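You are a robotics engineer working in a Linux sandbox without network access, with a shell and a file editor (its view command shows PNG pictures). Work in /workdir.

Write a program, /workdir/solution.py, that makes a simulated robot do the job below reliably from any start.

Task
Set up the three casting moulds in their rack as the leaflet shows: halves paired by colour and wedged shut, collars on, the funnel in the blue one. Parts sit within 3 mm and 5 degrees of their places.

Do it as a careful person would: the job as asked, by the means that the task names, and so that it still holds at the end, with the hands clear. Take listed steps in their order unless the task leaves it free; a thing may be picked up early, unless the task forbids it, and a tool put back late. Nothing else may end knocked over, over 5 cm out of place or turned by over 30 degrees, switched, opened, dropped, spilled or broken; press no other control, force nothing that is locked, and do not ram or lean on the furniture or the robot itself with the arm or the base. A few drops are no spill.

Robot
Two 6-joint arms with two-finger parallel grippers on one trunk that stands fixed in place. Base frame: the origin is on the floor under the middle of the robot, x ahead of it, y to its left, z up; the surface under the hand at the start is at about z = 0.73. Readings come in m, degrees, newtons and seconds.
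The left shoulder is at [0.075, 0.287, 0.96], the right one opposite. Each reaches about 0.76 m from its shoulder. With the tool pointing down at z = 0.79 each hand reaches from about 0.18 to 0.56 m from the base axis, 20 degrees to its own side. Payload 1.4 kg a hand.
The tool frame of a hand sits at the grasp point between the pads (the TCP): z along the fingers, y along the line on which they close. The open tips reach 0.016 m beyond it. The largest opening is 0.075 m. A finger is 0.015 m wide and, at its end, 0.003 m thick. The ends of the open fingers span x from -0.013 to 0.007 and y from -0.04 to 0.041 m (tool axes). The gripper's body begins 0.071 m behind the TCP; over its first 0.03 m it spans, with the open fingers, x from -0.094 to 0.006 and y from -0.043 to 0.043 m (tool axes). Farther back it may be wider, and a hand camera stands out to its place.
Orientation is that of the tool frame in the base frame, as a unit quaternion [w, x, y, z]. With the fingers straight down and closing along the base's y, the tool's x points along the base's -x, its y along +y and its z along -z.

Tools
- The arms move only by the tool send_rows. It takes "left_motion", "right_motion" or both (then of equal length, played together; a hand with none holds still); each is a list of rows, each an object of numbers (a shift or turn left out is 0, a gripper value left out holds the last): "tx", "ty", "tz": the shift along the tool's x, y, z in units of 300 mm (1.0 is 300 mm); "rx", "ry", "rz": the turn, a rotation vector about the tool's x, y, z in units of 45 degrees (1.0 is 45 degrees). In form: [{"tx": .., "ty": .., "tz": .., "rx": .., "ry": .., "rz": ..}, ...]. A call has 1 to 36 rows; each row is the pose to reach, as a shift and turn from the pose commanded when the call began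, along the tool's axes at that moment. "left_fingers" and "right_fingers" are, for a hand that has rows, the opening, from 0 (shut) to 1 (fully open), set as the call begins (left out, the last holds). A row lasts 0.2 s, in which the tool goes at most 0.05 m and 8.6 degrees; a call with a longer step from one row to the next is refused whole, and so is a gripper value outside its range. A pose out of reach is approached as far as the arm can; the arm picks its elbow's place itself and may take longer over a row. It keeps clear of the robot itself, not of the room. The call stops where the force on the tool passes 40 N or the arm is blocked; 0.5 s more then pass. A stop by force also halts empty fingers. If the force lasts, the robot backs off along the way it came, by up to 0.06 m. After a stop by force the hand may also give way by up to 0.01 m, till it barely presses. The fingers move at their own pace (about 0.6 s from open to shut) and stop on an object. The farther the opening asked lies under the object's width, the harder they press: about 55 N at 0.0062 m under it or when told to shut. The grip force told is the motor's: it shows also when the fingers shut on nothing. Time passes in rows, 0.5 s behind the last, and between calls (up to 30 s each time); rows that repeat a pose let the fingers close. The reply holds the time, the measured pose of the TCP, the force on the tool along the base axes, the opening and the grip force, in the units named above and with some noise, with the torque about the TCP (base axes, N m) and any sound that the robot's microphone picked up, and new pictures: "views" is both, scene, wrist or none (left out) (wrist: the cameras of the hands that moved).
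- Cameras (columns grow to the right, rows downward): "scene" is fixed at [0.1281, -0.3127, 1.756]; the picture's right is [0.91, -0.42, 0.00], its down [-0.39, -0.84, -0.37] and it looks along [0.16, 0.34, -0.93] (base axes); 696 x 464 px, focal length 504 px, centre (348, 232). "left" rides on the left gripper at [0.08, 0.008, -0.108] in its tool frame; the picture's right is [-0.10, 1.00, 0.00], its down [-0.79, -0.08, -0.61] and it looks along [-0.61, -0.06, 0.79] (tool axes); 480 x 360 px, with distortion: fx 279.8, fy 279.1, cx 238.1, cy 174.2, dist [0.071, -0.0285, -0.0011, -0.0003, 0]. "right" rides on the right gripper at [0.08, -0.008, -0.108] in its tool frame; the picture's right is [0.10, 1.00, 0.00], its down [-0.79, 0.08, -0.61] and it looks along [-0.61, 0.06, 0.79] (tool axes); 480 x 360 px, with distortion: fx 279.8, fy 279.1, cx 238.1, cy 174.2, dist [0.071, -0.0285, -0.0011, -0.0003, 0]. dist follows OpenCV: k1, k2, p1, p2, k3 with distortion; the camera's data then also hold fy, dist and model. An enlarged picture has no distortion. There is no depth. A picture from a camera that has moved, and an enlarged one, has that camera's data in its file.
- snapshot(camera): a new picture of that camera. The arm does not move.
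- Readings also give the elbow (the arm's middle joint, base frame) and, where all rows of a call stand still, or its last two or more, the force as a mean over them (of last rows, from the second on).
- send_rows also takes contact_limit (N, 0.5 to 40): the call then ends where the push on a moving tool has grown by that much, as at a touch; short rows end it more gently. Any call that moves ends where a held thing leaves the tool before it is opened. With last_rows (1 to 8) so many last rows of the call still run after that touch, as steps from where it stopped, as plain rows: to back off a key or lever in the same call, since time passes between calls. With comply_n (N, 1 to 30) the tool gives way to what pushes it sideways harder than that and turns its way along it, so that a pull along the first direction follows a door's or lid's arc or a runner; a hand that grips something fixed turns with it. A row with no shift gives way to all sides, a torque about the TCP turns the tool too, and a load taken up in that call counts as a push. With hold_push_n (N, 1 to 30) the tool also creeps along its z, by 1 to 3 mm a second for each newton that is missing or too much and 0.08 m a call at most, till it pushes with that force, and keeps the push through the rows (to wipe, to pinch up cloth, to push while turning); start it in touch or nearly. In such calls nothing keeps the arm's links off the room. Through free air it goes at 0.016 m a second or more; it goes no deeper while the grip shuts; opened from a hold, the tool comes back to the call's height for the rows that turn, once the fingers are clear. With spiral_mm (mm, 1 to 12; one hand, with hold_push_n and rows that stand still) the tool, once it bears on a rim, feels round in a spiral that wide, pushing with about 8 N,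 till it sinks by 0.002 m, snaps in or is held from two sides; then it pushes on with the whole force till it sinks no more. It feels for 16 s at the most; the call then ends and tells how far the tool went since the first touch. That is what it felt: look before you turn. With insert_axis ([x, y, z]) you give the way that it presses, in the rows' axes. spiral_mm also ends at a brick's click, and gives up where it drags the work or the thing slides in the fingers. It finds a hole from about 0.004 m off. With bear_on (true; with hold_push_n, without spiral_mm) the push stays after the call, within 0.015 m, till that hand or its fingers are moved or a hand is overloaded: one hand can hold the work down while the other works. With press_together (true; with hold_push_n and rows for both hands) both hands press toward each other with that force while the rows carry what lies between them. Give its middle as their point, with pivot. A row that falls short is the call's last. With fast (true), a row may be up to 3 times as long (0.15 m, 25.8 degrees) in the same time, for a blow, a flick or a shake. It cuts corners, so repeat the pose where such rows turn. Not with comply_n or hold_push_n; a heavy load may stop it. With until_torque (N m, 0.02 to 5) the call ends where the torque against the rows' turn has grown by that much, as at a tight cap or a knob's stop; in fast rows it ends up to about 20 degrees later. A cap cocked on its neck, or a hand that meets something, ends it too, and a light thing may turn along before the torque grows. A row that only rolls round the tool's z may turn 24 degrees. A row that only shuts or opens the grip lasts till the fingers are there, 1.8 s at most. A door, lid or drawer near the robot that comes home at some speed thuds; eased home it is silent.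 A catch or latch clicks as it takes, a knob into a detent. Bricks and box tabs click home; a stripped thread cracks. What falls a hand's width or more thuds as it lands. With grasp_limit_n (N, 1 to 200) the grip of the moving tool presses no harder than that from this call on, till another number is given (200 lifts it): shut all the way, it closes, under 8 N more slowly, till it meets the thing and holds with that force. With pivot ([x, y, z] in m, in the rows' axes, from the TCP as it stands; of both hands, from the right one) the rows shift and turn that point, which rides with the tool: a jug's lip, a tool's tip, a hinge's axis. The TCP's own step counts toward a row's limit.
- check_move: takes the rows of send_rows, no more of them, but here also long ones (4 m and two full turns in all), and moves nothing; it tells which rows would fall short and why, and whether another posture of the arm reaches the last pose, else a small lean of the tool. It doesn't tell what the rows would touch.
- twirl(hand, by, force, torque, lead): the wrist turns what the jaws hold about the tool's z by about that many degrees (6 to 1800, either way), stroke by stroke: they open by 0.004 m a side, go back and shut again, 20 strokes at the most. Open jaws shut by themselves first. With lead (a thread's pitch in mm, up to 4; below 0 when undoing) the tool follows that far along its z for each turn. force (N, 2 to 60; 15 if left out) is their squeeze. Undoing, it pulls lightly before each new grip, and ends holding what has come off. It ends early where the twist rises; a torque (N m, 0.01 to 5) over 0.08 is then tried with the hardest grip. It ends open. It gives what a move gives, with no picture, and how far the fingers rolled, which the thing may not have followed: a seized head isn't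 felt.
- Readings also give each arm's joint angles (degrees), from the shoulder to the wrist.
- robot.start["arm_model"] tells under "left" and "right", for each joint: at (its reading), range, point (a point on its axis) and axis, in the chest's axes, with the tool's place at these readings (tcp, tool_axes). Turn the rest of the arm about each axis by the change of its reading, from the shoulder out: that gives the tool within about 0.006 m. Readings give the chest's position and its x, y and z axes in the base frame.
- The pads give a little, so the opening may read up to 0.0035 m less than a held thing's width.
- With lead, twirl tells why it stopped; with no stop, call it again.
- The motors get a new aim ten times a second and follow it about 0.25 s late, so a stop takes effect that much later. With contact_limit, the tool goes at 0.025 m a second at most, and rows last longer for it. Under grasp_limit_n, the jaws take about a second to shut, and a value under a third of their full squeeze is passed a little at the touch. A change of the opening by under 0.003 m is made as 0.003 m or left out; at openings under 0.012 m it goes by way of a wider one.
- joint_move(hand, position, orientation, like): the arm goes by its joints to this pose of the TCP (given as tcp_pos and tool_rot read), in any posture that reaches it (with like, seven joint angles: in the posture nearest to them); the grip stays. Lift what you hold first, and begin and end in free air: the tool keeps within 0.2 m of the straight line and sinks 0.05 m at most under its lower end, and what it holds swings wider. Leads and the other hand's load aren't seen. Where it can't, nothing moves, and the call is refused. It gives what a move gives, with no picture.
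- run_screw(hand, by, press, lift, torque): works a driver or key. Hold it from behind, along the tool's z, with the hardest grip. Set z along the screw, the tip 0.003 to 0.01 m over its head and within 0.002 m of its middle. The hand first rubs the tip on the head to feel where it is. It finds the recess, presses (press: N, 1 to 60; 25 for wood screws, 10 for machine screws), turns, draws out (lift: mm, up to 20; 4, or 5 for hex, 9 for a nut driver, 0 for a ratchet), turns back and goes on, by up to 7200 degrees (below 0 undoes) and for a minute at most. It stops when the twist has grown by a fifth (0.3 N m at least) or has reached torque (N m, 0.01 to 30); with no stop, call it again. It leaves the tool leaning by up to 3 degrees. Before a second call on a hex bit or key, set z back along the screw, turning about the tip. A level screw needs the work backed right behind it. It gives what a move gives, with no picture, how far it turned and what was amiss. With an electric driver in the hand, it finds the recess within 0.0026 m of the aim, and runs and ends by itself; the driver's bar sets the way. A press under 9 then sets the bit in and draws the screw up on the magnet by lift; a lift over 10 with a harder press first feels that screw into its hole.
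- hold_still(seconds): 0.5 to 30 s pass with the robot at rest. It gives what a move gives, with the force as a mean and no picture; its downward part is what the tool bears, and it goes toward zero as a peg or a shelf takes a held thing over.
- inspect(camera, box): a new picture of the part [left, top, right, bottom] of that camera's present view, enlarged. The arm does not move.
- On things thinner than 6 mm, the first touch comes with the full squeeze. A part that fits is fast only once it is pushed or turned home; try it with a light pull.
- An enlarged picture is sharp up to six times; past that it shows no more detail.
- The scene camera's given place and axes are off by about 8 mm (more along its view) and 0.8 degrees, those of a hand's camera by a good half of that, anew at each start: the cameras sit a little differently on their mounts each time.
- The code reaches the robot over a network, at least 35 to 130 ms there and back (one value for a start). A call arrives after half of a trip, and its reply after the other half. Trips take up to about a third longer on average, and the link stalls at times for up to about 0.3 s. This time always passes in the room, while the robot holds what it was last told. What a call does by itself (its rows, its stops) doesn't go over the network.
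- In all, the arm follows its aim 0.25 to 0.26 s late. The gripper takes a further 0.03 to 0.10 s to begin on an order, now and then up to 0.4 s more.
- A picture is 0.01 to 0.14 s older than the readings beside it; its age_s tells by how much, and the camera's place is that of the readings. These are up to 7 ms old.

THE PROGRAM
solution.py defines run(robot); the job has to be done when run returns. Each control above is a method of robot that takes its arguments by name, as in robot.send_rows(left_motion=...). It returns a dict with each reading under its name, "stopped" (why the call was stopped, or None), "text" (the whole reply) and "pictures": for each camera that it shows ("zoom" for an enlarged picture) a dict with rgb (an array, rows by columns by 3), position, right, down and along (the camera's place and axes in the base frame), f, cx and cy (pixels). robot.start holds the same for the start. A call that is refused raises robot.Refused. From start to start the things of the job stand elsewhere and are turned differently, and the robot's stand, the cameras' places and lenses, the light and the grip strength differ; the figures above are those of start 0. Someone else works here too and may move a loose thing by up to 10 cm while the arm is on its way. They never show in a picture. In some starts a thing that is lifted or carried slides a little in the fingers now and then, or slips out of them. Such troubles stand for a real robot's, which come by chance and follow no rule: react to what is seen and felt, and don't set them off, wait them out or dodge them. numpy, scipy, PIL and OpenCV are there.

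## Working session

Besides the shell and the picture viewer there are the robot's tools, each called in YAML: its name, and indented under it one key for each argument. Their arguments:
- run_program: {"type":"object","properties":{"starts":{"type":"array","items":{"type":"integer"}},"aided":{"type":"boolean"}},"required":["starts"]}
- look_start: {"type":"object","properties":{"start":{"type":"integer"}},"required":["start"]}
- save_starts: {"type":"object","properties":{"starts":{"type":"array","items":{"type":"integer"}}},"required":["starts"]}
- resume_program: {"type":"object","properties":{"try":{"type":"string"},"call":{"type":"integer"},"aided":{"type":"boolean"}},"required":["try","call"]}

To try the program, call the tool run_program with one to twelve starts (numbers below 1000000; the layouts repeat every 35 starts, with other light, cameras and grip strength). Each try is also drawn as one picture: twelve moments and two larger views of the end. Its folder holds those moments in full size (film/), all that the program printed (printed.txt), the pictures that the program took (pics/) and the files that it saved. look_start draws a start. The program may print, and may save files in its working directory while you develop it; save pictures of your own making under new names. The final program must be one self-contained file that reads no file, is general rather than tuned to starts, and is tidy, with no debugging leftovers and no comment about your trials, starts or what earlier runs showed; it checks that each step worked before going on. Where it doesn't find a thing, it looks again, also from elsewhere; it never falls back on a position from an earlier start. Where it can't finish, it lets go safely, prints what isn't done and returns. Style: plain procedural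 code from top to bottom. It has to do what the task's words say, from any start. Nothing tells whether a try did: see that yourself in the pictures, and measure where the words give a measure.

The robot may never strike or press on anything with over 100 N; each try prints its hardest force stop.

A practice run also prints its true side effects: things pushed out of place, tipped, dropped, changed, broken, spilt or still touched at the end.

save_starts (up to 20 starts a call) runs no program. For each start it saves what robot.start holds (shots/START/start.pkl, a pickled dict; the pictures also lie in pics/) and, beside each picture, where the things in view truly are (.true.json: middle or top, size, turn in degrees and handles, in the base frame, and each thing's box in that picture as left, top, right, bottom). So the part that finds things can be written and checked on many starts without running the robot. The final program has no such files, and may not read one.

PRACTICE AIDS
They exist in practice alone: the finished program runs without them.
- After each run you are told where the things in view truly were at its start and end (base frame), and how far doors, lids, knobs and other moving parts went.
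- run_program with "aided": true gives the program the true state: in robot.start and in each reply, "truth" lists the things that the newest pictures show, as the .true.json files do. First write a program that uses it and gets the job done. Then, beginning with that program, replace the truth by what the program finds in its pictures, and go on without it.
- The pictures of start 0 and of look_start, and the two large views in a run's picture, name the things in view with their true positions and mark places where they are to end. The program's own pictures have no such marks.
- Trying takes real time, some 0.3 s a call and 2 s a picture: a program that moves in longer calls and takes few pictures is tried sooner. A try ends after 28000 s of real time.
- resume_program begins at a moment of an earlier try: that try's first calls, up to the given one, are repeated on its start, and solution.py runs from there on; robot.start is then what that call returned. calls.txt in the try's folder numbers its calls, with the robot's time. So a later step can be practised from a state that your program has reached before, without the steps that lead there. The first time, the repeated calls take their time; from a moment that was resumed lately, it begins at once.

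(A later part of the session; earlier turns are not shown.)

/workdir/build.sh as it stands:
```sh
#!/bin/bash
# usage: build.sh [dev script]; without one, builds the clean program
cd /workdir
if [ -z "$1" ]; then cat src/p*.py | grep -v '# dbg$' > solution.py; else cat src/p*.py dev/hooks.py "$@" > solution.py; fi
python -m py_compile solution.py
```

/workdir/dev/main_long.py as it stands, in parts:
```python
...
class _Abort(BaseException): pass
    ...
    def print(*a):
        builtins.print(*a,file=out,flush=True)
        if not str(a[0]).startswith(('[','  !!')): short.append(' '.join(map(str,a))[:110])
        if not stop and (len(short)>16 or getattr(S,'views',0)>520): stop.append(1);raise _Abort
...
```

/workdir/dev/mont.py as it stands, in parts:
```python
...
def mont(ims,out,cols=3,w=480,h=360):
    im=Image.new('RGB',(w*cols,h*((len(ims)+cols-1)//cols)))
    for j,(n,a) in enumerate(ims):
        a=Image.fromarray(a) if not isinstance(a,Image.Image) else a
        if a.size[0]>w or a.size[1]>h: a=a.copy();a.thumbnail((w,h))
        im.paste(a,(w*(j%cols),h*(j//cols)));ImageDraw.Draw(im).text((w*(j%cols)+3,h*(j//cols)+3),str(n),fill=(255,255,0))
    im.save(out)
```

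run_program:
  starts: [211,214,221,226,227,228,235,236,239,244,250,267]

```text
start 211: the program ran to its end; ended at 1055 s after 630 calls; force stops 0; side effects: none; picture: runs/039_start211/film.png
truly, at the start (base frame, m): blue-striped mould half middle [0.736, 0.14, 0.784], turned -45.0 degrees; blue-striped mould half middle [0.339, -0.277, 0.784], turned 115.0 degrees; wooden wedge middle [0.397, 0.105, 0.777], turned -135.0 degrees; pouring collar middle [0.684, 0.211, 0.755], turned 154.0 degrees; green-striped mould half middle [0.482, 0.133, 0.784], turned -85.0 degrees; green-striped mould half middle [0.223, -0.299, 0.784], turned -107.0 degrees; wooden wedge middle [0.344, 0.052, 0.777], turned -135.0 degrees; pouring collar middle [0.564, 0.232, 0.755], turned -64.0 degrees; yellow-striped mould half middle [0.655, 0.15, 0.784], turned 120.0 degrees; yellow-striped mould half middle [0.284, -0.365, 0.784], turned 17.0 degrees; wooden wedge middle [0.291, -0.001, 0.777], turned -135.0 degrees; pouring collar middle [0.281, -0.088, 0.755], turned -115.0 degrees; slip funnel middle [0.242, -0.215, 0.76], turned 115.0 degrees; casting rack middle [0.459, -0.063, 0.777], turned -135.0 degrees; casting mould board middle [0.428, -0.032, 0.748], turned -135.0 degrees; casting mould leaflet middle [0.595, -0.319, 0.863], turned -138.0 degrees
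truly, at the end (base frame, m): blue-striped mould half middle [0.525, 0.012, 0.804], turned 45.0 degrees; blue-striped mould half middle [0.543, -0.006, 0.804], turned -135.0 degrees; wooden wedge middle [0.367, -0.111, 0.8], turned -135.0 degrees; pouring collar middle [0.394, -0.139, 0.852], turned 147.0 degrees; green-striped mould half middle [0.472, -0.077, 0.804], turned -135.0 degrees; green-striped mould half middle [0.454, -0.059, 0.804], turned 45.0 degrees; wooden wedge middle [0.508, 0.029, 0.8], turned -135.0 degrees; pouring collar middle [0.535, 0.003, 0.852], turned -76.0 degrees; yellow-striped mould half middle [0.384, -0.129, 0.804], turned 45.0 degrees; yellow-striped mould half middle [0.402, -0.147, 0.804], turned -135.0 degrees; wooden wedge middle [0.437, -0.041, 0.8], turned -135.0 degrees; pouring collar middle [0.463, -0.068, 0.852], turned 28.0 degrees
All three moulds are set up.

start 214: the program ran to its end; ended at 735 s after 491 calls; force stops 0; side effects: none; picture: runs/039_start214/film.png
truly, at the start (base frame, m): blue-striped mould half middle [0.498, 0.536, 0.784], turned 83.0 degrees; blue-striped mould half middle [0.367, 0.12, 0.784], turned -53.0 degrees; wooden wedge middle [0.306, 0.355, 0.777], turned -90.0 degrees; pouring collar middle [0.394, 0.662, 0.755], turned -92.0 degrees; green-striped mould half middle [0.355, 0.448, 0.784], turned 154.0 degrees; green-striped mould half middle [0.438, 0.056, 0.784], turned -87.0 degrees; wooden wedge middle [0.306, 0.28, 0.777], turned -90.0 degrees; pouring collar middle [0.401, 0.583, 0.755], turned -167.0 degrees; yellow-striped mould half middle [0.484, 0.658, 0.784], turned 147.0 degrees; yellow-striped mould half middle [0.57, 0.102, 0.784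], turned 65.0 degrees; wooden wedge middle [0.306, 0.205, 0.777], turned -90.0 degrees; pouring collar middle [0.355, 0.04, 0.755], turned -90.0 degrees; slip funnel middle [0.408, -0.101, 0.76], turned -127.0 degrees; casting mould board middle [0.425, 0.28, 0.748], turned -90.0 degrees
truly, at the end (base frame, m): blue-striped mould half middle [0.463, 0.379, 0.804], turned 90.0 degrees; blue-striped mould half middle [0.488, 0.38, 0.804], turned -90.0 degrees; wooden wedge middle [0.438, 0.28, 0.801], turned -90.0 degrees; pouring collar middle [0.475, 0.179, 0.852], turned -162.0 degrees; green-striped mould half middle [0.463, 0.279, 0.804], turned 90.0 degrees; green-striped mould half middle [0.488, 0.279, 0.804], turned -90.0 degrees; wooden wedge middle [0.438, 0.179, 0.799], turned -90.0 degrees; pouring collar middle [0.475, 0.279, 0.852], turned -58.0 degrees; yellow-striped mould half middle [0.463, 0.18, 0.804], turned 90.0 degrees; yellow-striped mould half middle [0.488, 0.18, 0.804], turned -90.0 degrees; wooden wedge middle [0.438, 0.38, 0.8], turned -90.0 degrees; pouring collar middle [0.476, 0.379, 0.852], turned -166.0 degrees; slip funnel middle [0.476, 0.378, 0.875], turned -142.0 degrees
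All three moulds are set up.

start 221: the program ran to its end; ended at 792 s after 491 calls; force stops 0; side effects: none; picture: runs/039_start221/film.png
truly, at the start (base frame, m): blue-striped mould half middle [0.281, 0.39, 0.784], turned 24.0 degrees; blue-striped mould half middle [0.325, -0.072, 0.784], turned 118.0 degrees; wooden wedge middle [0.206, 0.205, 0.777], turned -90.0 degrees; pouring collar middle [0.275, 0.488, 0.755], turned 92.0 degrees; green-striped mould half middle [0.341, 0.501, 0.784], turned 71.0 degrees; green-striped mould half middle [0.447, -0.166, 0.784], turned -4.0 degrees; wooden wedge middle [0.206, 0.13, 0.777], turned -90.0 degrees; pouring collar middle [0.266, 0.299, 0.755], turned -64.0 degrees; yellow-striped mould half middle [0.267, 0.219, 0.784], turned 87.0 degrees; yellow-striped mould half middle [0.474, -0.095, 0.784], turned 96.0 degrees; wooden wedge middle [0.206, 0.055, 0.777], turned -90.0 degrees; pouring collar middle [0.255, -0.11, 0.755], turned -90.0 degrees; slip funnel middle [0.33, -0.253, 0.772], turned -85.0 degrees; casting rack middle [0.369, 0.13, 0.777], turned -90.0 degrees; casting mould board middle [0.325, 0.13, 0.748], turned -90.0 degrees; casting mould leaflet middle [0.648, 0.091, 0.863], turned -90.0 degrees
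truly, at the end (base frame, m): blue-striped mould half middle [0.363, 0.23, 0.804], turned 90.0 degrees; blue-striped mould half middle [0.388, 0.229, 0.804], turned -90.0 degrees; wooden wedge middle [0.338, 0.031, 0.799], turned -90.0 degrees; pouring collar middle [0.375, 0.229, 0.852], turned 114.0 degrees; green-striped mould half middle [0.363, 0.13, 0.804], turned 90.0 degrees; green-striped mould half middle [0.388, 0.129, 0.804], turned -90.0 degrees; wooden wedge middle [0.338, 0.23, 0.8], turned -90.0 degrees; pouring collar middle [0.375, 0.129, 0.852], turned -65.0 degrees; yellow-striped mould half middle [0.388, 0.03, 0.804], turned -90.0 degrees; yellow-striped mould half middle [0.363, 0.03, 0.804], turned 90.0 degrees; wooden wedge middle [0.338, 0.13, 0.801], turned -90.0 degrees; pouring collar middle [0.375, 0.03, 0.852], turned -128.0 degrees; slip funnel middle [0.376, 0.229, 0.875], turned -24.0 degrees
wedge of the yellow mould: not in its place
Not done: wedge of the yellow mould

start 226: the program ran to its end; ended at 911 s after 605 calls; force stops 0; side effects: none; picture: runs/039_start226/film.png
truly, at the start (base frame, m): blue-striped mould half middle [0.356, 0.574, 0.784], turned -94.0 degrees; blue-striped mould half middle [0.355, -0.176, 0.784], turned -14.0 degrees; wooden wedge middle [0.225, 0.326, 0.746], turned 98.0 degrees; pouring collar middle [0.297, 0.511, 0.755], turned 105.0 degrees; green-striped mould half middle [0.266, 0.582, 0.784], turned -89.0 degrees; green-striped mould half middle [0.247, -0.109, 0.784], turned 113.0 degrees; wooden wedge middle [0.206, 0.18, 0.777], turned -90.0 degrees; pouring collar middle [0.298, 0.402, 0.755], turned 86.0 degrees; yellow-striped mould half middle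 [0.41, 0.449, 0.784], turned 112.0 degrees; yellow-striped mould half middle [0.472, 0.224, 0.784], turned -63.0 degrees; wooden wedge middle [0.206, 0.105, 0.777], turned -90.0 degrees; pouring collar middle [0.267, 0.038, 0.755], turned 114.0 degrees; slip funnel middle [0.25, -0.185, 0.773], turned -90.0 degrees; casting rack middle [0.369, 0.18, 0.777], turned -90.0 degrees; casting mould board middle [0.325, 0.18, 0.748], turned -90.0 degrees; casting mould leaflet middle [0.632, 0.27, 0.863], turned -89.0 degrees
truly, at the end (base frame, m): blue-striped mould half middle [0.388, 0.279, 0.804], turned -90.0 degrees; blue-striped mould half middle [0.363, 0.28, 0.804], turned 90.0 degrees; wooden wedge middle [0.338, 0.08, 0.8], turned -90.0 degrees; pouring collar middle [0.375, 0.181, 0.852], turned -76.0 degrees; green-striped mould half middle [0.388, 0.18, 0.804], turned -90.0 degrees; green-striped mould half middle [0.363, 0.181, 0.804], turned 90.0 degrees; wooden wedge middle [0.338, 0.18, 0.801], turned -90.0 degrees; pouring collar middle [0.375, 0.28, 0.852], turned 117.0 degrees; yellow-striped mould half middle [0.363, 0.079, 0.804], turned 90.0 degrees; yellow-striped mould half middle [0.388, 0.08, 0.804], turned -90.0 degrees; wooden wedge middle [0.338, 0.28, 0.801], turned -90.0 degrees; pouring collar middle [0.376, 0.079, 0.852], turned -56.0 degrees; slip funnel middle [0.375, 0.28, 0.875], turned 105.0 degrees
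All three moulds are set up.

start 227: the program ran to its end; ended at 1416 s after 695 calls; force stops 0; side effects: none; picture: runs/039_start227/film.png
truly, at the start (base frame, m): blue-striped mould half middle [0.471, 0.275, 0.784], turned 126.0 degrees; blue-striped mould half middle [0.339, -0.096, 0.784], turned 0.0 degrees; wooden wedge middle [0.206, 0.255, 0.777], turned -90.0 degrees; pouring collar middle [0.353, 0.567, 0.755], turned -148.0 degrees; green-striped mould half middle [0.427, 0.453, 0.784], turned -100.0 degrees; green-striped mould half middle [0.467, 0.091, 0.784], turned -73.0 degrees; wooden wedge middle [0.248, 0.236, 0.746], turned -1.0 degrees; pouring collar middle [0.276, 0.431, 0.755], turned -42.0 degrees; yellow-striped mould half middle [0.258, 0.303, 0.784], turned -174.0 degrees; yellow-striped mould half middle [0.388, -0.164, 0.784], turned -164.0 degrees; wooden wedge middle [0.206, 0.105, 0.777], turned -90.0 degrees; pouring collar middle [0.341, -0.019, 0.755], turned 11.0 degrees; slip funnel middle [0.29, -0.208, 0.772], turned 174.0 degrees; casting rack middle [0.369, 0.18, 0.777], turned -90.0 degrees; casting mould board middle [0.325, 0.18, 0.748], turned -90.0 degrees; casting mould leaflet middle [0.643, 0.088, 0.863], turned -90.0 degrees
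truly, at the end (base frame, m): blue-striped mould half middle [0.388, 0.28, 0.804], turned -90.0 degrees; blue-striped mould half middle [0.363, 0.28, 0.804], turned 90.0 degrees; wooden wedge middle [0.338, 0.18, 0.8], turned -90.0 degrees; pouring collar middle [0.376, 0.18, 0.852], turned -59.0 degrees; green-striped mould half middle [0.363, 0.18, 0.804], turned 90.0 degrees; green-striped mould half middle [0.388, 0.179, 0.804], turned -90.0 degrees; wooden wedge middle [0.338, 0.082, 0.801], turned -90.0 degrees; pouring collar middle [0.376, 0.281, 0.852], turned 102.0 degrees; yellow-striped mould half middle [0.388, 0.081, 0.804], turned -90.0 degrees; yellow-striped mould half middle [0.363, 0.081, 0.804], turned 90.0 degrees; wooden wedge middle [0.338, 0.281, 0.801], turned -90.0 degrees; pouring collar middle [0.375, 0.081, 0.852], turned -171.0 degrees; slip funnel middle [0.375, 0.282, 0.875], turned -119.0 degrees
front half of the blue mould: the left arm stopped short (stopped in row 6 (left hand): the held thing left the tool; the commanded pose is now the measured one)
front half of the blue mould: the left arm stopped short (stopped in row 5 (left hand): the held thing left the tool; the commanded pose is now the measured one)
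front half of the green mould: the left arm stopped short (stopped in row 7 (left hand): the held thing left the tool; the commanded pose is now the measured one)
wedge of the green mould: the left arm stopped short (out of reach)
All three moulds are set up.

start 228: the program ran to its end; ended at 1314 s after 768 calls; force stops 0; side effects: none; picture: runs/039_start228/film.png
truly, at the start (base frame, m): blue-striped mould half middle [0.463, 0.034, 0.784], turned 33.0 degrees; blue-striped mould half middle [0.275, -0.342, 0.784], turned 60.0 degrees; wooden wedge middle [0.522, 0.08, 0.746], turned 35.0 degrees; pouring collar middle [0.751, 0.274, 0.755], turned -32.0 degrees; green-striped mould half middle [0.798, 0.174, 0.784], turned -74.0 degrees; green-striped mould half middle [0.421, -0.427, 0.745], turned -150.0 degrees; wooden wedge middle [0.414, 0.052, 0.777], turned -135.0 degrees; pouring collar middle [0.634, 0.157, 0.755], turned -21.0 degrees; yellow-striped mould half middle [0.712, 0.07, 0.784], turned 86.0 degrees; yellow-striped mould half middle [0.546, -0.18, 0.784], turned 43.0 degrees; wooden wedge middle [0.361, -0.001, 0.777], turned -135.0 degrees; pouring collar middle [0.327, -0.12, 0.755], turned -116.0 degrees; slip funnel middle [0.245, -0.262, 0.772], turned 159.0 degrees; casting rack middle [0.53, -0.063, 0.777], turned -135.0 degrees; casting mould board middle [0.499, -0.032, 0.748], turned -135.0 degrees
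truly, at the end (base frame, m): blue-striped mould half middle [0.596, 0.011, 0.804], turned 45.0 degrees; blue-striped mould half middle [0.614, -0.007, 0.804], turned -135.0 degrees; wooden wedge middle [0.438, -0.111, 0.8], turned -135.0 degrees; pouring collar middle [0.464, -0.138, 0.852], turned -112.0 degrees; green-striped mould half middle [0.525, -0.06, 0.804], turned 45.0 degrees; green-striped mould half middle [0.543, -0.077, 0.804], turned -135.0 degrees; wooden wedge middle [0.509, -0.041, 0.8], turned -135.0 degrees; pouring collar middle [0.534, -0.068, 0.852], turned -25.0 degrees; yellow-striped mould half middle [0.455, -0.13, 0.804], turned 45.0 degrees; yellow-striped mould half middle [0.473, -0.147, 0.804], turned -135.0 degrees; wooden wedge middle [0.579, 0.03, 0.8], turned -135.0 degrees; pouring collar middle [0.605, 0.003, 0.852], turned -89.0 degrees; slip funnel middle [0.605, 0.002, 0.875], turned -139.0 degrees
back half of the green mould: not in its place
front half of the green mould: the right arm stopped short (stopped in row 6 (right hand): the held thing left the tool; the commanded pose is now the measured one)
All three moulds are set up.

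start 235: the program ran to its end; ended at 947 s after 603 calls; force stops 0; side effects: none; picture: runs/039_start235/film.png
truly, at the start (base frame, m): blue-striped mould half middle [0.435, 0.402, 0.784], turned 10.0 degrees; blue-striped mould half middle [0.387, -0.217, 0.784], turned -164.0 degrees; wooden wedge middle [0.267, 0.208, 0.746], turned 99.0 degrees; pouring collar middle [0.251, 0.437, 0.755], turned 15.0 degrees; green-striped mould half middle [0.478, 0.226, 0.784], turned 91.0 degrees; green-striped mould half middle [0.332, -0.147, 0.784], turned 48.0 degrees; wooden wedge middle [0.206, 0.08, 0.777], turned -90.0 degrees; pouring collar middle [0.255, 0.3, 0.755], turned -90.0 degrees; yellow-striped mould half middle [0.404, 0.293, 0.784], turned -177.0 degrees; yellow-striped mould half middle [0.446, -0.143, 0.784], turned -19.0 degrees; wooden wedge middle [0.242, 0.016, 0.746], turned 0.0 degrees; pouring collar middle [0.264, -0.222, 0.755], turned 87.0 degrees; slip funnel middle [0.35, -0.299, 0.772], turned -89.0 degrees; casting rack middle [0.369, 0.08, 0.777], turned -90.0 degrees; casting mould board middle [0.325, 0.08, 0.748], turned -90.0 degrees; casting mould leaflet middle [0.641, 0.156, 0.863], turned -82.0 degrees
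truly, at the end (base frame, m): blue-striped mould half middle [0.363, 0.18, 0.804], turned 90.0 degrees; blue-striped mould half middle [0.388, 0.18, 0.804], turned -90.0 degrees; wooden wedge middle [0.338, 0.08, 0.8], turned -90.0 degrees; pouring collar middle [0.376, 0.08, 0.852], turned 135.0 degrees; green-striped mould half middle [0.388, 0.08, 0.804], turned -90.0 degrees; green-striped mould half middle [0.363, 0.079, 0.804], turned 90.0 degrees; wooden wedge middle [0.338, 0.181, 0.801], turned -90.0 degrees; pouring collar middle [0.375, 0.18, 0.852], turned 50.0 degrees; yellow-striped mould half middle [0.363, -0.02, 0.804], turned 90.0 degrees; yellow-striped mould half middle [0.388, -0.02, 0.804], turned -90.0 degrees; wooden wedge middle [0.338, -0.019, 0.801], turned -90.0 degrees; pouring collar middle [0.375, -0.02, 0.852], turned 116.0 degrees; slip funnel middle [0.375, 0.18, 0.875], turned -92.0 degrees
wedge of the green mould: the left arm stopped short (out of reach)
wedge of the green mould: the wedge is not where it was
All three moulds are set up.

start 236: the program ran to its end; ended at 1184 s after 718 calls; force stops 0; side effects: none; picture: runs/039_start236/film.png
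truly, at the start (base frame, m): blue-striped mould half middle [0.678, 0.034, 0.784], turned -132.0 degrees; blue-striped mould half middle [0.319, -0.292, 0.784], turned -36.0 degrees; wooden wedge middle [0.467, 0.176, 0.777], turned -135.0 degrees; pouring collar middle [0.709, 0.302, 0.755], turned 95.0 degrees; green-striped mould half middle [0.81, 0.167, 0.784], turned 145.0 degrees; green-striped mould half middle [0.365, -0.139, 0.784], turned 45.0 degrees; wooden wedge middle [0.438, 0.097, 0.761], turned -135.0 degrees; pouring collar middle [0.571, 0.196, 0.755], turned -106.0 degrees; yellow-striped mould half middle [0.784, 0.289, 0.784], turned -149.0 degrees; yellow-striped mould half middle [0.387, -0.208, 0.784], turned -99.0 degrees; wooden wedge middle [0.361, 0.07, 0.777], turned -135.0 degrees; pouring collar middle [0.23, -0.144, 0.755], turned -80.0 degrees; slip funnel middle [0.229, -0.245, 0.772], turned 131.0 degrees; casting rack middle [0.53, 0.008, 0.777], turned -135.0 degrees; casting mould board middle [0.499, 0.039, 0.748], turned -135.0 degrees; casting mould leaflet middle [0.723, -0.177, 0.863], turned -140.0 degrees
truly, at the end (base frame, m): blue-striped mould half middle [0.615, 0.065, 0.804], turned -135.0 degrees; blue-striped mould half middle [0.597, 0.083, 0.804], turned 45.0 degrees; wooden wedge middle [0.509, 0.03, 0.8], turned -135.0 degrees; pouring collar middle [0.463, -0.068, 0.852], turned 46.0 degrees; green-striped mould half middle [0.526, 0.012, 0.804], turned 45.0 degrees; green-striped mould half middle [0.544, -0.006, 0.804], turned -135.0 degrees; wooden wedge middle [0.438, -0.041, 0.799], turned -135.0 degrees; pouring collar middle [0.605, 0.074, 0.852], turned -61.0 degrees; yellow-striped mould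 half middle [0.455, -0.059, 0.804], turned 45.0 degrees; yellow-striped mould half middle [0.472, -0.077, 0.804], turned -135.0 degrees; wooden wedge middle [0.579, 0.1, 0.8], turned -135.0 degrees; pouring collar middle [0.534, 0.003, 0.852], turned 48.0 degrees; slip funnel middle [0.605, 0.074, 0.875], turned -162.0 degrees
All three moulds are set up.

start 239: the program ran to its end; ended at 747 s after 476 calls; force stops 0; side effects: none; picture: runs/039_start239/film.png
truly, at the start (base frame, m): blue-striped mould half middle [0.545, 0.596, 0.784], turned 156.0 degrees; blue-striped mould half middle [0.475, 0.073, 0.784], turned -110.0 degrees; wooden wedge middle [0.306, 0.355, 0.777], turned -90.0 degrees; pouring collar middle [0.401, 0.666, 0.755], turned -133.0 degrees; green-striped mould half middle [0.561, 0.399, 0.784], turned -102.0 degrees; green-striped mould half middle [0.546, -0.057, 0.784], turned -156.0 degrees; wooden wedge middle [0.306, 0.28, 0.777], turned -90.0 degrees; pouring collar middle [0.38, 0.523, 0.755], turned -99.0 degrees; yellow-striped mould half middle [0.517, 0.529, 0.784], turned -177.0 degrees; yellow-striped mould half middle [0.461, -0.111, 0.784], turned -78.0 degrees; wooden wedge middle [0.306, 0.205, 0.777], turned -90.0 degrees; pouring collar middle [0.338, 0.109, 0.755], turned -114.0 degrees; slip funnel middle [0.361, -0.044, 0.772], turned -134.0 degrees; casting mould board middle [0.425, 0.28, 0.748], turned -90.0 degrees; casting rack middle [0.469, 0.28, 0.777], turned -90.0 degrees
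truly, at the end (base frame, m): blue-striped mould half middle [0.463, 0.38, 0.804], turned 90.0 degrees; blue-striped mould half middle [0.488, 0.379, 0.804], turned -90.0 degrees; wooden wedge middle [0.438, 0.281, 0.8], turned -90.0 degrees; pouring collar middle [0.476, 0.28, 0.852], turned 180.0 degrees; green-striped mould half middle [0.463, 0.28, 0.804], turned 90.0 degrees; green-striped mould half middle [0.488, 0.279, 0.804], turned -90.0 degrees; wooden wedge middle [0.438, 0.18, 0.801], turned -90.0 degrees; pouring collar middle [0.475, 0.379, 0.852], turned -98.0 degrees; yellow-striped mould half middle [0.463, 0.18, 0.804], turned 90.0 degrees; yellow-striped mould half middle [0.488, 0.18, 0.804], turned -90.0 degrees; wooden wedge middle [0.438, 0.381, 0.801], turned -90.0 degrees; pouring collar middle [0.475, 0.179, 0.852], turned -125.0 degrees; slip funnel middle [0.476, 0.379, 0.875], turned -165.0 degrees
All three moulds are set up.

start 244: the program ran to its end; ended at 808 s after 520 calls; force stops 0; side effects: none; picture: runs/039_start244/film.png
truly, at the start (base frame, m): blue-striped mould half middle [0.546, 0.573, 0.784], turned 71.0 degrees; blue-striped mould half middle [0.506, 0.033, 0.784], turned 140.0 degrees; wooden wedge middle [0.341, 0.423, 0.746], turned -91.0 degrees; pouring collar middle [0.389, 0.667, 0.755], turned 101.0 degrees; green-striped mould half middle [0.461, 0.655, 0.784], turned 96.0 degrees; green-striped mould half middle [0.444, -0.103, 0.784], turned -79.0 degrees; wooden wedge middle [0.306, 0.28, 0.777], turned -90.0 degrees; pouring collar middle [0.355, 0.5, 0.755], turned -90.0 degrees; yellow-striped mould half middle [0.441, 0.554, 0.784], turned 157.0 degrees; yellow-striped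 mould half middle [0.431, 0.081, 0.784], turned -4.0 degrees; wooden wedge middle [0.306, 0.205, 0.777], turned -90.0 degrees; pouring collar middle [0.353, 0.066, 0.755], turned 81.0 degrees; slip funnel middle [0.352, -0.037, 0.772], turned -116.0 degrees; casting rack middle [0.469, 0.28, 0.777], turned -90.0 degrees; casting mould board middle [0.425, 0.28, 0.748], turned -90.0 degrees
truly, at the end (base frame, m): blue-striped mould half middle [0.463, 0.38, 0.804], turned 90.0 degrees; blue-striped mould half middle [0.488, 0.379, 0.804], turned -90.0 degrees; wooden wedge middle [0.438, 0.18, 0.801], turned -90.0 degrees; pouring collar middle [0.476, 0.18, 0.852], turned 27.0 degrees; green-striped mould half middle [0.463, 0.28, 0.804], turned 90.0 degrees; green-striped mould half middle [0.488, 0.28, 0.804], turned -90.0 degrees; wooden wedge middle [0.438, 0.281, 0.801], turned -90.0 degrees; pouring collar middle [0.476, 0.379, 0.852], turned 37.0 degrees; yellow-striped mould half middle [0.463, 0.18, 0.804], turned 90.0 degrees; yellow-striped mould half middle [0.488, 0.18, 0.804], turned -90.0 degrees; wooden wedge middle [0.438, 0.38, 0.801], turned -90.0 degrees; pouring collar middle [0.476, 0.28, 0.852], turned 113.0 degrees; slip funnel middle [0.476, 0.379, 0.875], turned -133.0 degrees
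All three moulds are set up.

start 250: the program ran to its end; ended at 752 s after 479 calls; force stops 0; side effects: none; picture: runs/039_start250/film.png
truly, at the start (base frame, m): blue-striped mould half middle [0.451, 0.359, 0.784], turned 20.0 degrees; blue-striped mould half middle [0.439, -0.141, 0.784], turned 30.0 degrees; wooden wedge middle [0.206, 0.155, 0.777], turned -90.0 degrees; pouring collar middle [0.243, 0.381, 0.755], turned 140.0 degrees; green-striped mould half middle [0.258, 0.115, 0.784], turned 180.0 degrees; green-striped mould half middle [0.473, -0.036, 0.784], turned 68.0 degrees; wooden wedge middle [0.206, 0.08, 0.777], turned -90.0 degrees; pouring collar middle [0.304, 0.311, 0.755], turned -124.0 degrees; yellow-striped mould half middle [0.468, 0.114, 0.784], turned -69.0 degrees; yellow-striped mould half middle [0.458, -0.254, 0.784], turned 163.0 degrees; wooden wedge middle [0.206, 0.005, 0.777], turned -90.0 degrees; pouring collar middle [0.344, -0.137, 0.755], turned -84.0 degrees; slip funnel middle [0.287, -0.293, 0.772], turned 169.0 degrees; casting rack middle [0.369, 0.08, 0.777], turned -90.0 degrees; casting mould board middle [0.325, 0.08, 0.748], turned -90.0 degrees; casting mould leaflet middle [0.642, 0.078, 0.863], turned -82.0 degrees
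truly, at the end (base frame, m): blue-striped mould half middle [0.388, 0.18, 0.804], turned -90.0 degrees; blue-striped mould half middle [0.363, 0.18, 0.804], turned 90.0 degrees; pouring collar middle [0.376, -0.02, 0.852], turned 116.0 degrees; green-striped mould half middle [0.388, 0.081, 0.804], turned -90.0 degrees; green-striped mould half middle [0.363, 0.08, 0.804], turned 90.0 degrees; wooden wedge middle [0.338, 0.08, 0.801], turned -90.0 degrees; pouring collar middle [0.376, 0.18, 0.852], turned -128.0 degrees; yellow-striped mould half middle [0.388, -0.019, 0.804], turned -90.0 degrees; yellow-striped mould half middle [0.363, -0.02, 0.804], turned 90.0 degrees; wooden wedge middle [0.338, -0.021, 0.799], turned -90.0 degrees; pouring collar middle [0.375, 0.081, 0.852], turned 153.0 degrees
wedge of the green mould: not in its place
Not done: wedge of the green mould

start 267: the program ran to its end; ended at 860 s after 506 calls; force stops 0; side effects: none; picture: runs/039_start267/film.png
truly, at the start (base frame, m): blue-striped mould half middle [0.259, 0.147, 0.784], turned -80.0 degrees; blue-striped mould half middle [0.383, -0.296, 0.784], turned -63.0 degrees; wooden wedge middle [0.206, 0.155, 0.777], turned -90.0 degrees; pouring collar middle [0.346, 0.41, 0.755], turned -30.0 degrees; green-striped mould half middle [0.422, 0.36, 0.784], turned -78.0 degrees; green-striped mould half middle [0.341, -0.211, 0.784], turned 82.0 degrees; wooden wedge middle [0.206, 0.08, 0.777], turned -90.0 degrees; pouring collar middle [0.258, 0.389, 0.755], turned 60.0 degrees; yellow-striped mould half middle [0.436, 0.295, 0.784], turned 2.0 degrees; yellow-striped mould half middle [0.442, -0.223, 0.784], turned 176.0 degrees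; wooden wedge middle [0.206, 0.005, 0.777], turned -90.0 degrees; pouring collar middle [0.251, -0.126, 0.755], turned 95.0 degrees; slip funnel middle [0.3, -0.311, 0.772], turned -62.0 degrees; casting rack middle [0.369, 0.08, 0.777], turned -90.0 degrees; casting mould board middle [0.325, 0.08, 0.748], turned -90.0 degrees; casting mould leaflet middle [0.616, 0.084, 0.863], turned -87.0 degrees
truly, at the end (base frame, m): blue-striped mould half middle [0.388, 0.18, 0.804], turned -90.0 degrees; blue-striped mould half middle [0.363, 0.18, 0.804], turned 90.0 degrees; wooden wedge middle [0.338, -0.019, 0.799], turned -90.0 degrees; pouring collar middle [0.376, 0.079, 0.852], turned 104.0 degrees; green-striped mould half middle [0.388, 0.08, 0.804], turned -90.0 degrees; green-striped mould half middle [0.363, 0.08, 0.804], turned 90.0 degrees; wooden wedge middle [0.338, 0.182, 0.802], turned -90.0 degrees; pouring collar middle [0.376, 0.18, 0.852], turned -179.0 degrees; yellow-striped mould half middle [0.388, -0.019, 0.804], turned -90.0 degrees; yellow-striped mould half middle [0.363, -0.02, 0.804], turned 90.0 degrees; wooden wedge middle [0.338, 0.081, 0.8], turned -90.0 degrees; pouring collar middle [0.376, -0.019, 0.852], turned 95.0 degrees; slip funnel middle [0.376, 0.181, 0.875], turned -77.0 degrees
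All three moulds are set up.
```

```bash
cd /workdir && cat dev/mont.py && cat > tmp/w7.py <<'E'
import glob,os,sys,numpy as np
from PIL import Image,ImageDraw
exec(open('dev/mont.py').read())
ims=[]
for run in sys.argv[1:]:
    fs=sorted([f for f in glob.glob(f'runs/{run}/pics/*_*.png') if 'scene' not in f],key=lambda f:int(os.path.basename(f).split('_')[0]))
    for f in fs[-3:]: ims.append((run[4:]+' '+os.path.basename(f),(255*(np.array(Image.open(f).convert('RGB'))/255)**.75).astype(np.uint8)))
mont(ims,'tmp/a.png',3)
E
python tmp/w7.py 039_start211 039_start250 039_start221
```

```text
import pickle,sys
from PIL import Image,ImageDraw
def mont(ims,out,cols=3,w=480,h=360):
    im=Image.new('RGB',(w*cols,h*((len(ims)+cols-1)//cols)))
    for j,(n,a) in enumerate(ims):
        a=Image.fromarray(a) if not isinstance(a,Image.Image) else a
        if a.size[0]>w or a.size[1]>h: a=a.copy();a.thumbnail((w,h))
        im.paste(a,(w*(j%cols),h*(j//cols)));ImageDraw.Draw(im).text((w*(j%cols)+3,h*(j//cols)+3),str(n),fill=(255,255,0))
    im.save(out)
```

View /workdir/tmp/a.png

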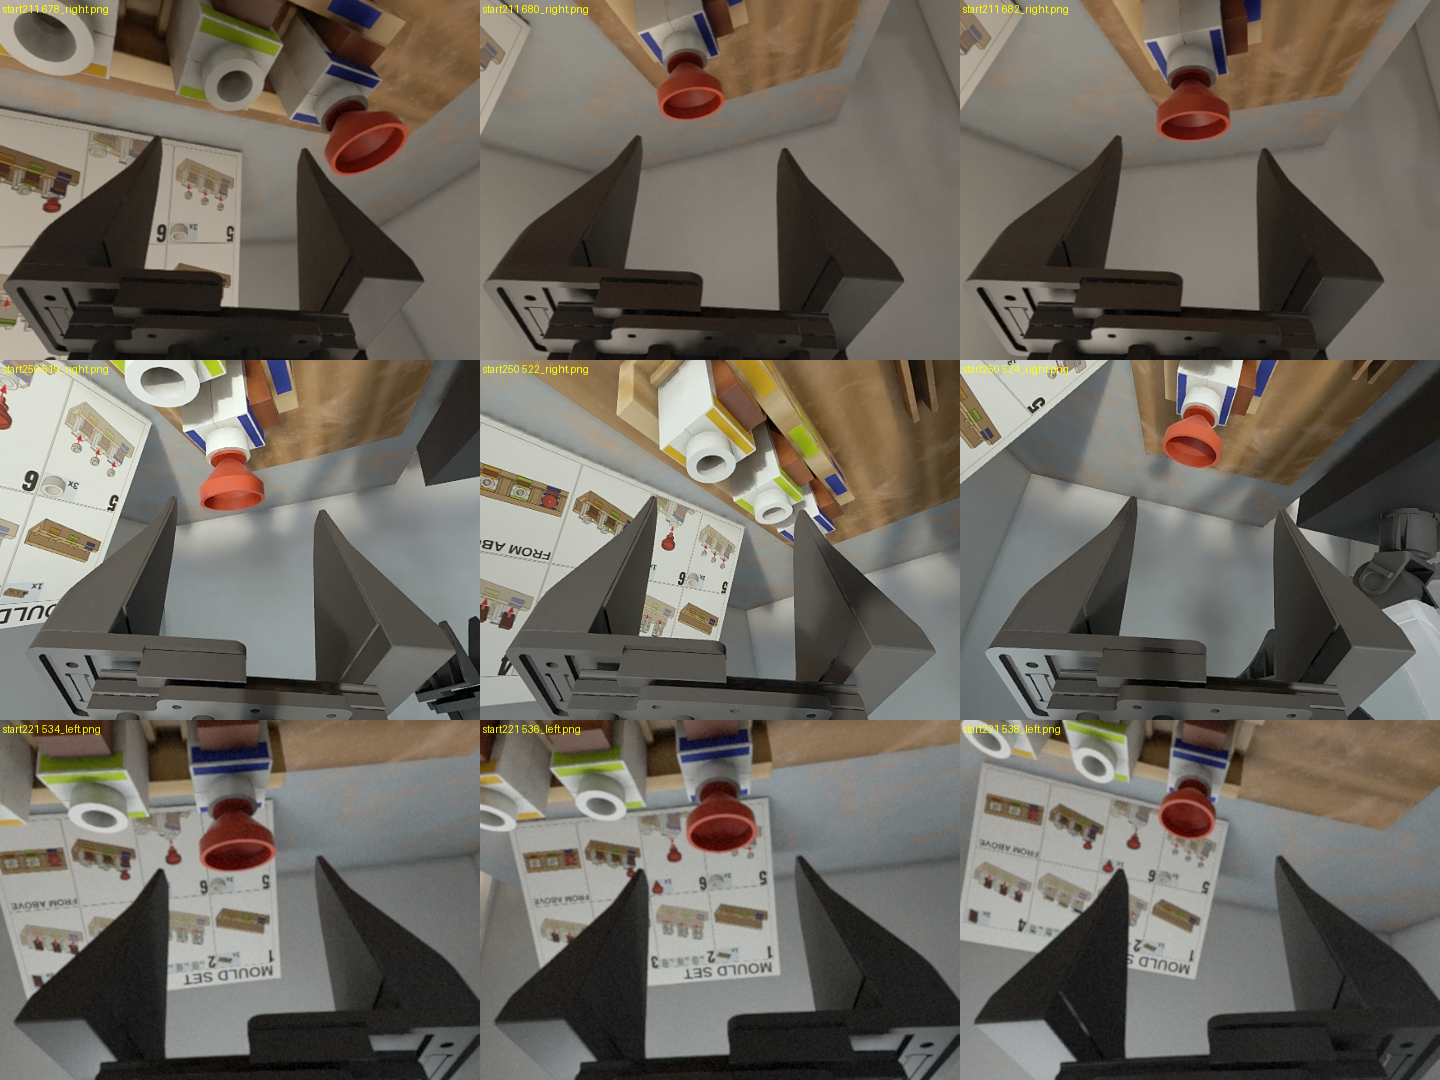

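```bash
cd /workdir && for s in 211 221 250; do grep snapshot runs/039_start$s/calls.txt | tail -3; tail -1 runs/039_start$s/calls.txt; done; cat > solution.py <<'E'
def run(robot):
    seen = {}
    for reply in [robot.start] + [robot.snapshot(camera=c) for c in ("scene", "left", "right")]:
        for t in reply.get("truth") or []:
            seen[(t["name"], tuple(t["centre"]))] = t
    for t in seen.values():
        if "leaflet" not in t["name"] and "board" not in t["name"]:
            print(t["name"][:14], t["centre"], "tilt", t["tilt"])
E
```

```text
624 1041.9 s snapshot
626 1045.0 s snapshot
628 1047.6 s snapshot
630 1054.7 s send_rows
485 774.8 s snapshot
487 779.1 s snapshot
489 784.3 s snapshot
491 792.1 s send_rows
473 738.3 s snapshot
475 741.7 s snapshot
477 744.9 s snapshot
479 751.8 s send_rows
```

resume_program:
  try: "039_start211"
  call: 628
  aided: true

```text
start 211: the program ran to its end; ended at 1048 s after 3 calls; force stops 0; side effects: none; picture: runs/040_start211/film.png
truly, at the start (base frame, m): blue-striped mould half middle [0.736, 0.14, 0.784], turned -45.0 degrees; blue-striped mould half middle [0.339, -0.277, 0.784], turned 115.0 degrees; wooden wedge middle [0.397, 0.105, 0.777], turned -135.0 degrees; pouring collar middle [0.684, 0.211, 0.755], turned 154.0 degrees; green-striped mould half middle [0.482, 0.133, 0.784], turned -85.0 degrees; green-striped mould half middle [0.223, -0.299, 0.784], turned -107.0 degrees; wooden wedge middle [0.344, 0.052, 0.777], turned -135.0 degrees; pouring collar middle [0.564, 0.232, 0.755], turned -64.0 degrees; yellow-striped mould half middle [0.655, 0.15, 0.784], turned 120.0 degrees; yellow-striped mould half middle [0.284, -0.365, 0.784], turned 17.0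 degrees; wooden wedge middle [0.291, -0.001, 0.777], turned -135.0 degrees; pouring collar middle [0.281, -0.088, 0.755], turned -115.0 degrees; slip funnel middle [0.242, -0.215, 0.76], turned 115.0 degrees; casting rack middle [0.459, -0.063, 0.777], turned -135.0 degrees; casting mould board middle [0.428, -0.032, 0.748], turned -135.0 degrees; casting mould leaflet middle [0.595, -0.319, 0.863], turned -138.0 degrees
truly, at the end (base frame, m): blue-striped mould half middle [0.525, 0.012, 0.804], turned 45.0 degrees; blue-striped mould half middle [0.543, -0.006, 0.804], turned -135.0 degrees; green-striped mould half middle [0.472, -0.077, 0.804], turned -135.0 degrees; green-striped mould half middle [0.454, -0.059, 0.804], turned 45.0 degrees; wooden wedge middle [0.508, 0.029, 0.8], turned -135.0 degrees; pouring collar middle [0.535, 0.003, 0.852], turned -76.0 degrees; yellow-striped mould half middle [0.384, -0.129, 0.804], turned 45.0 degrees; yellow-striped mould half middle [0.402, -0.147, 0.804], turned -135.0 degrees; wooden wedge middle [0.437, -0.041, 0.8], turned -135.0 degrees; pouring collar middle [0.463, -0.068, 0.852], turned 28.0 degrees; slip funnel middle [0.535, 0.002, 0.875], turned -51.0 degrees; casting rack middle [0.459, -0.063, 0.777], turned -135.0 degrees; casting mould board middle [0.428, -0.032, 0.748], turned -135.0 degrees; casting mould leaflet middle [0.595, -0.319, 0.863], turned -138.0 degrees
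blue-striped m [0.525, 0.012, 0.804] tilt 0
blue-striped m [0.543, -0.006, 0.804] tilt 0
wooden wedge [0.367, -0.111, 0.8] tilt 1
pouring collar [0.394, -0.139, 0.852] tilt 0
green-striped  [0.472, -0.077, 0.804] tilt 0
green-striped  [0.454, -0.059, 0.804] tilt 0
wooden wedge [0.508, 0.029, 0.8] tilt 0
pouring collar [0.535, 0.003, 0.852] tilt 0
yellow-striped [0.384, -0.129, 0.804] tilt 0
yellow-striped [0.402, -0.147, 0.804] tilt 0
wooden wedge [0.437, -0.041, 0.8] tilt 0
pouring collar [0.463, -0.068, 0.852] tilt 0
slip funnel [0.535, 0.002, 0.875] tilt 0
casting rack [0.459, -0.063, 0.777] tilt 0
```

resume_program:
  try: "039_start250"
  call: 477
  aided: true

```text
start 250: the program ran to its end; ended at 745 s after 3 calls; force stops 0; side effects: none; picture: runs/041_start250/film.png
truly, at the start (base frame, m): blue-striped mould half middle [0.451, 0.359, 0.784], turned 20.0 degrees; blue-striped mould half middle [0.439, -0.141, 0.784], turned 30.0 degrees; wooden wedge middle [0.206, 0.155, 0.777], turned -90.0 degrees; pouring collar middle [0.243, 0.381, 0.755], turned 140.0 degrees; green-striped mould half middle [0.258, 0.115, 0.784], turned 180.0 degrees; green-striped mould half middle [0.473, -0.036, 0.784], turned 68.0 degrees; wooden wedge middle [0.206, 0.08, 0.777], turned -90.0 degrees; pouring collar middle [0.304, 0.311, 0.755], turned -124.0 degrees; yellow-striped mould half middle [0.468, 0.114, 0.784], turned -69.0 degrees; yellow-striped mould half middle [0.458, -0.254, 0.784], turned 163.0 degrees; wooden wedge middle [0.206, 0.005, 0.777], turned -90.0 degrees; pouring collar middle [0.344, -0.137, 0.755], turned -84.0 degrees; slip funnel middle [0.287, -0.293, 0.772], turned 169.0 degrees; casting rack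 middle [0.369, 0.08, 0.777], turned -90.0 degrees; casting mould board middle [0.325, 0.08, 0.748], turned -90.0 degrees; casting mould leaflet middle [0.642, 0.078, 0.863], turned -82.0 degrees
truly, at the end (base frame, m): blue-striped mould half middle [0.388, 0.18, 0.804], turned -90.0 degrees; blue-striped mould half middle [0.363, 0.18, 0.804], turned 90.0 degrees; wooden wedge middle [0.338, 0.181, 0.8], turned -90.0 degrees; pouring collar middle [0.376, -0.02, 0.852], turned 116.0 degrees; green-striped mould half middle [0.388, 0.081, 0.804], turned -90.0 degrees; green-striped mould half middle [0.363, 0.08, 0.804], turned 90.0 degrees; wooden wedge middle [0.338, 0.08, 0.801], turned -90.0 degrees; pouring collar middle [0.376, 0.18, 0.852], turned -128.0 degrees; yellow-striped mould half middle [0.388, -0.019, 0.804], turned -90.0 degrees; yellow-striped mould half middle [0.363, -0.02, 0.804], turned 90.0 degrees; wooden wedge middle [0.338, -0.021, 0.799], turned -90.0 degrees; pouring collar middle [0.375, 0.081, 0.852], turned 153.0 degrees; slip funnel middle [0.376, 0.181, 0.875], turned 150.0 degrees; casting rack middle [0.369, 0.08, 0.777], turned -90.0 degrees; casting mould board middle [0.325, 0.08, 0.748], turned -90.0 degrees; casting mould leaflet middle [0.642, 0.078, 0.863], turned -82.0 degrees
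blue-striped m [0.388, 0.18, 0.804] tilt 0
blue-striped m [0.363, 0.18, 0.804] tilt 0
wooden wedge [0.338, 0.181, 0.8] tilt 0
pouring collar [0.376, -0.02, 0.852] tilt 0
green-striped  [0.388, 0.081, 0.804] tilt 0
green-striped  [0.363, 0.08, 0.804] tilt 0
wooden wedge [0.338, 0.08, 0.801] tilt 3
pouring collar [0.376, 0.18, 0.852] tilt 0
yellow-striped [0.388, -0.019, 0.804] tilt 0
yellow-striped [0.363, -0.02, 0.804] tilt 0
wooden wedge [0.338, -0.021, 0.799] tilt 2
pouring collar [0.375, 0.081, 0.852] tilt 0
slip funnel [0.376, 0.181, 0.875] tilt 0
casting rack [0.369, 0.08, 0.777] tilt 0
```

resume_program:
  try: "039_start221"
  call: 489
  aided: true

```text
start 221: the program ran to its end; ended at 785 s after 3 calls; force stops 0; side effects: none; picture: runs/042_start221/film.png
truly, at the start (base frame, m): blue-striped mould half middle [0.281, 0.39, 0.784], turned 24.0 degrees; blue-striped mould half middle [0.325, -0.072, 0.784], turned 118.0 degrees; wooden wedge middle [0.206, 0.205, 0.777], turned -90.0 degrees; pouring collar middle [0.275, 0.488, 0.755], turned 92.0 degrees; green-striped mould half middle [0.341, 0.501, 0.784], turned 71.0 degrees; green-striped mould half middle [0.447, -0.166, 0.784], turned -4.0 degrees; wooden wedge middle [0.206, 0.13, 0.777], turned -90.0 degrees; pouring collar middle [0.266, 0.299, 0.755], turned -64.0 degrees; yellow-striped mould half middle [0.267, 0.219, 0.784], turned 87.0 degrees; yellow-striped mould half middle [0.474, -0.095, 0.784], turned 96.0 degrees; wooden wedge middle [0.206, 0.055, 0.777], turned -90.0 degrees; pouring collar middle [0.255, -0.11, 0.755], turned -90.0 degrees; slip funnel middle [0.33, -0.253, 0.772], turned -85.0 degrees; casting rack middle [0.369, 0.13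, 0.777], turned -90.0 degrees; casting mould board middle [0.325, 0.13, 0.748], turned -90.0 degrees; casting mould leaflet middle [0.648, 0.091, 0.863], turned -90.0 degrees
truly, at the end (base frame, m): blue-striped mould half middle [0.363, 0.23, 0.804], turned 90.0 degrees; blue-striped mould half middle [0.388, 0.229, 0.804], turned -90.0 degrees; wooden wedge middle [0.338, 0.031, 0.799], turned -90.0 degrees; pouring collar middle [0.375, 0.229, 0.852], turned 114.0 degrees; green-striped mould half middle [0.363, 0.13, 0.804], turned 90.0 degrees; green-striped mould half middle [0.388, 0.129, 0.804], turned -90.0 degrees; wooden wedge middle [0.338, 0.23, 0.8], turned -90.0 degrees; pouring collar middle [0.375, 0.129, 0.852], turned -65.0 degrees; yellow-striped mould half middle [0.388, 0.03, 0.804], turned -90.0 degrees; yellow-striped mould half middle [0.363, 0.03, 0.804], turned 90.0 degrees; wooden wedge middle [0.338, 0.13, 0.801], turned -90.0 degrees; pouring collar middle [0.375, 0.03, 0.852], turned -128.0 degrees; slip funnel middle [0.376, 0.229, 0.875], turned -24.0 degrees; casting rack middle [0.369, 0.13, 0.777], turned -90.0 degrees; casting mould board middle [0.325, 0.13, 0.748], turned -90.0 degrees
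blue-striped m [0.363, 0.23, 0.804] tilt 0
blue-striped m [0.388, 0.229, 0.804] tilt 0
wooden wedge [0.338, 0.031, 0.799] tilt 2
pouring collar [0.375, 0.229, 0.852] tilt 0
green-striped  [0.363, 0.13, 0.804] tilt 0
green-striped  [0.388, 0.129, 0.804] tilt 0
wooden wedge [0.338, 0.23, 0.8] tilt 0
pouring collar [0.375, 0.129, 0.852] tilt 0
yellow-striped [0.388, 0.03, 0.804] tilt 0
yellow-striped [0.363, 0.03, 0.804] tilt 0
wooden wedge [0.338, 0.13, 0.801] tilt 0
pouring collar [0.375, 0.03, 0.852] tilt 0
slip funnel [0.376, 0.229, 0.875] tilt 0
casting rack [0.369, 0.13, 0.777] tilt 0
```

```bash
cd /workdir && ./build.sh && cmp solution.py tmp/solution_039.py
```

```text
(no output)
```

```bash
cd /workdir && cmp solution.py tmp/solution_039.py && cat > tmp/w8.py <<'E'
import re,glob,numpy as np
rows=[]
for f in sorted(glob.glob('runs/0[23]*/dbg.txt')):
    L=open(f).read().split('\n');pressed=False;loose=None;cur=None
    for l in L:
        if re.search(r'\] (wedge|collar) \w+ (left|right)',l):
            if cur: rows.append(cur)
            pressed=False;loose=None;cur=None
        if 'pressed 20' in l: pressed=True
        m=re.search(r'CHECK wedge (\w) \((\S+) (\S+) (\S+)\) \((\S+) (\S+) (\S+)\) e(\S+).*TRUE \((\S+) (\S+) (\S+)\) (\S+)',l)
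        if m:
            g=list(map(float,m.groups()[1:]))
            if abs(g[8])>8: continue
            if not pressed: loose=(g[3],g[10])
            elif loose and (cur is None or cur[1]==m[1]): cur=(f[5:18],m[1],*loose,g[3],g[4],g[10],g[2],g[9],g[6])
a=np.array([r[2:] for r in rows]);print(len(a))
print('true tilt loose',np.unique(a[:,1],return_counts=True));print('true tilt pressed',np.unique(a[:,4],return_counts=True))
print('z est - true: mean %.2f sd %.2f'%(np.mean(a[:,5]-a[:,6]),np.std(a[:,5]-a[:,6])))
print('run colour | loose est roll, true tilt | pressed est roll, pitch, true tilt | z est, true | e')
for r in rows:
    if r[6]>=3 or r[-1]>.85: print(r)
E
python tmp/w8.py
```

```text
121
true tilt loose (array([0., 1., 2., 3., 4., 5., 6.]), array([31, 44, 26, 10,  6,  3,  1]))
true tilt pressed (array([0., 1., 2., 3., 4.]), array([72, 38,  7,  3,  1]))
z est - true: mean 0.89 sd 0.89
run colour | loose est roll, true tilt | pressed est roll, pitch, true tilt | z est, true | e
('021_start14/d', 'y', 3.3, 4.0, 1.8, -0.0, 3.0, -1.9, -2.0, 0.49)
('021_start16/d', 'g', 0.9, 1.0, 1.8, -0.4, 0.0, -0.8, -2.0, 0.93)
('026_start40/d', 'y', 5.0, 5.0, 2.6, -0.1, 3.0, -1.3, -2.0, 0.58)
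('027_start88/d', 'g', 0.1, 0.0, -1.3, 0.0, 1.0, -1.7, -3.0, 0.94)
('027_start99/d', 'g', -3.2, 3.0, -0.7, 0.1, 1.0, -0.5, -2.0, 0.86)
('037_start179/', 'g', -1.9, 3.0, -0.0, -1.1, 1.0, -1.8, -2.0, 1.1)
('037_start195/', 'b', 0.0, 5.0, -2.6, -0.3, 3.0, -0.8, -2.0, 0.58)
('038_start186/', 'y', 5.6, 6.0, 3.8, 0.2, 4.0, -2.5, -2.0, 0.85)
```

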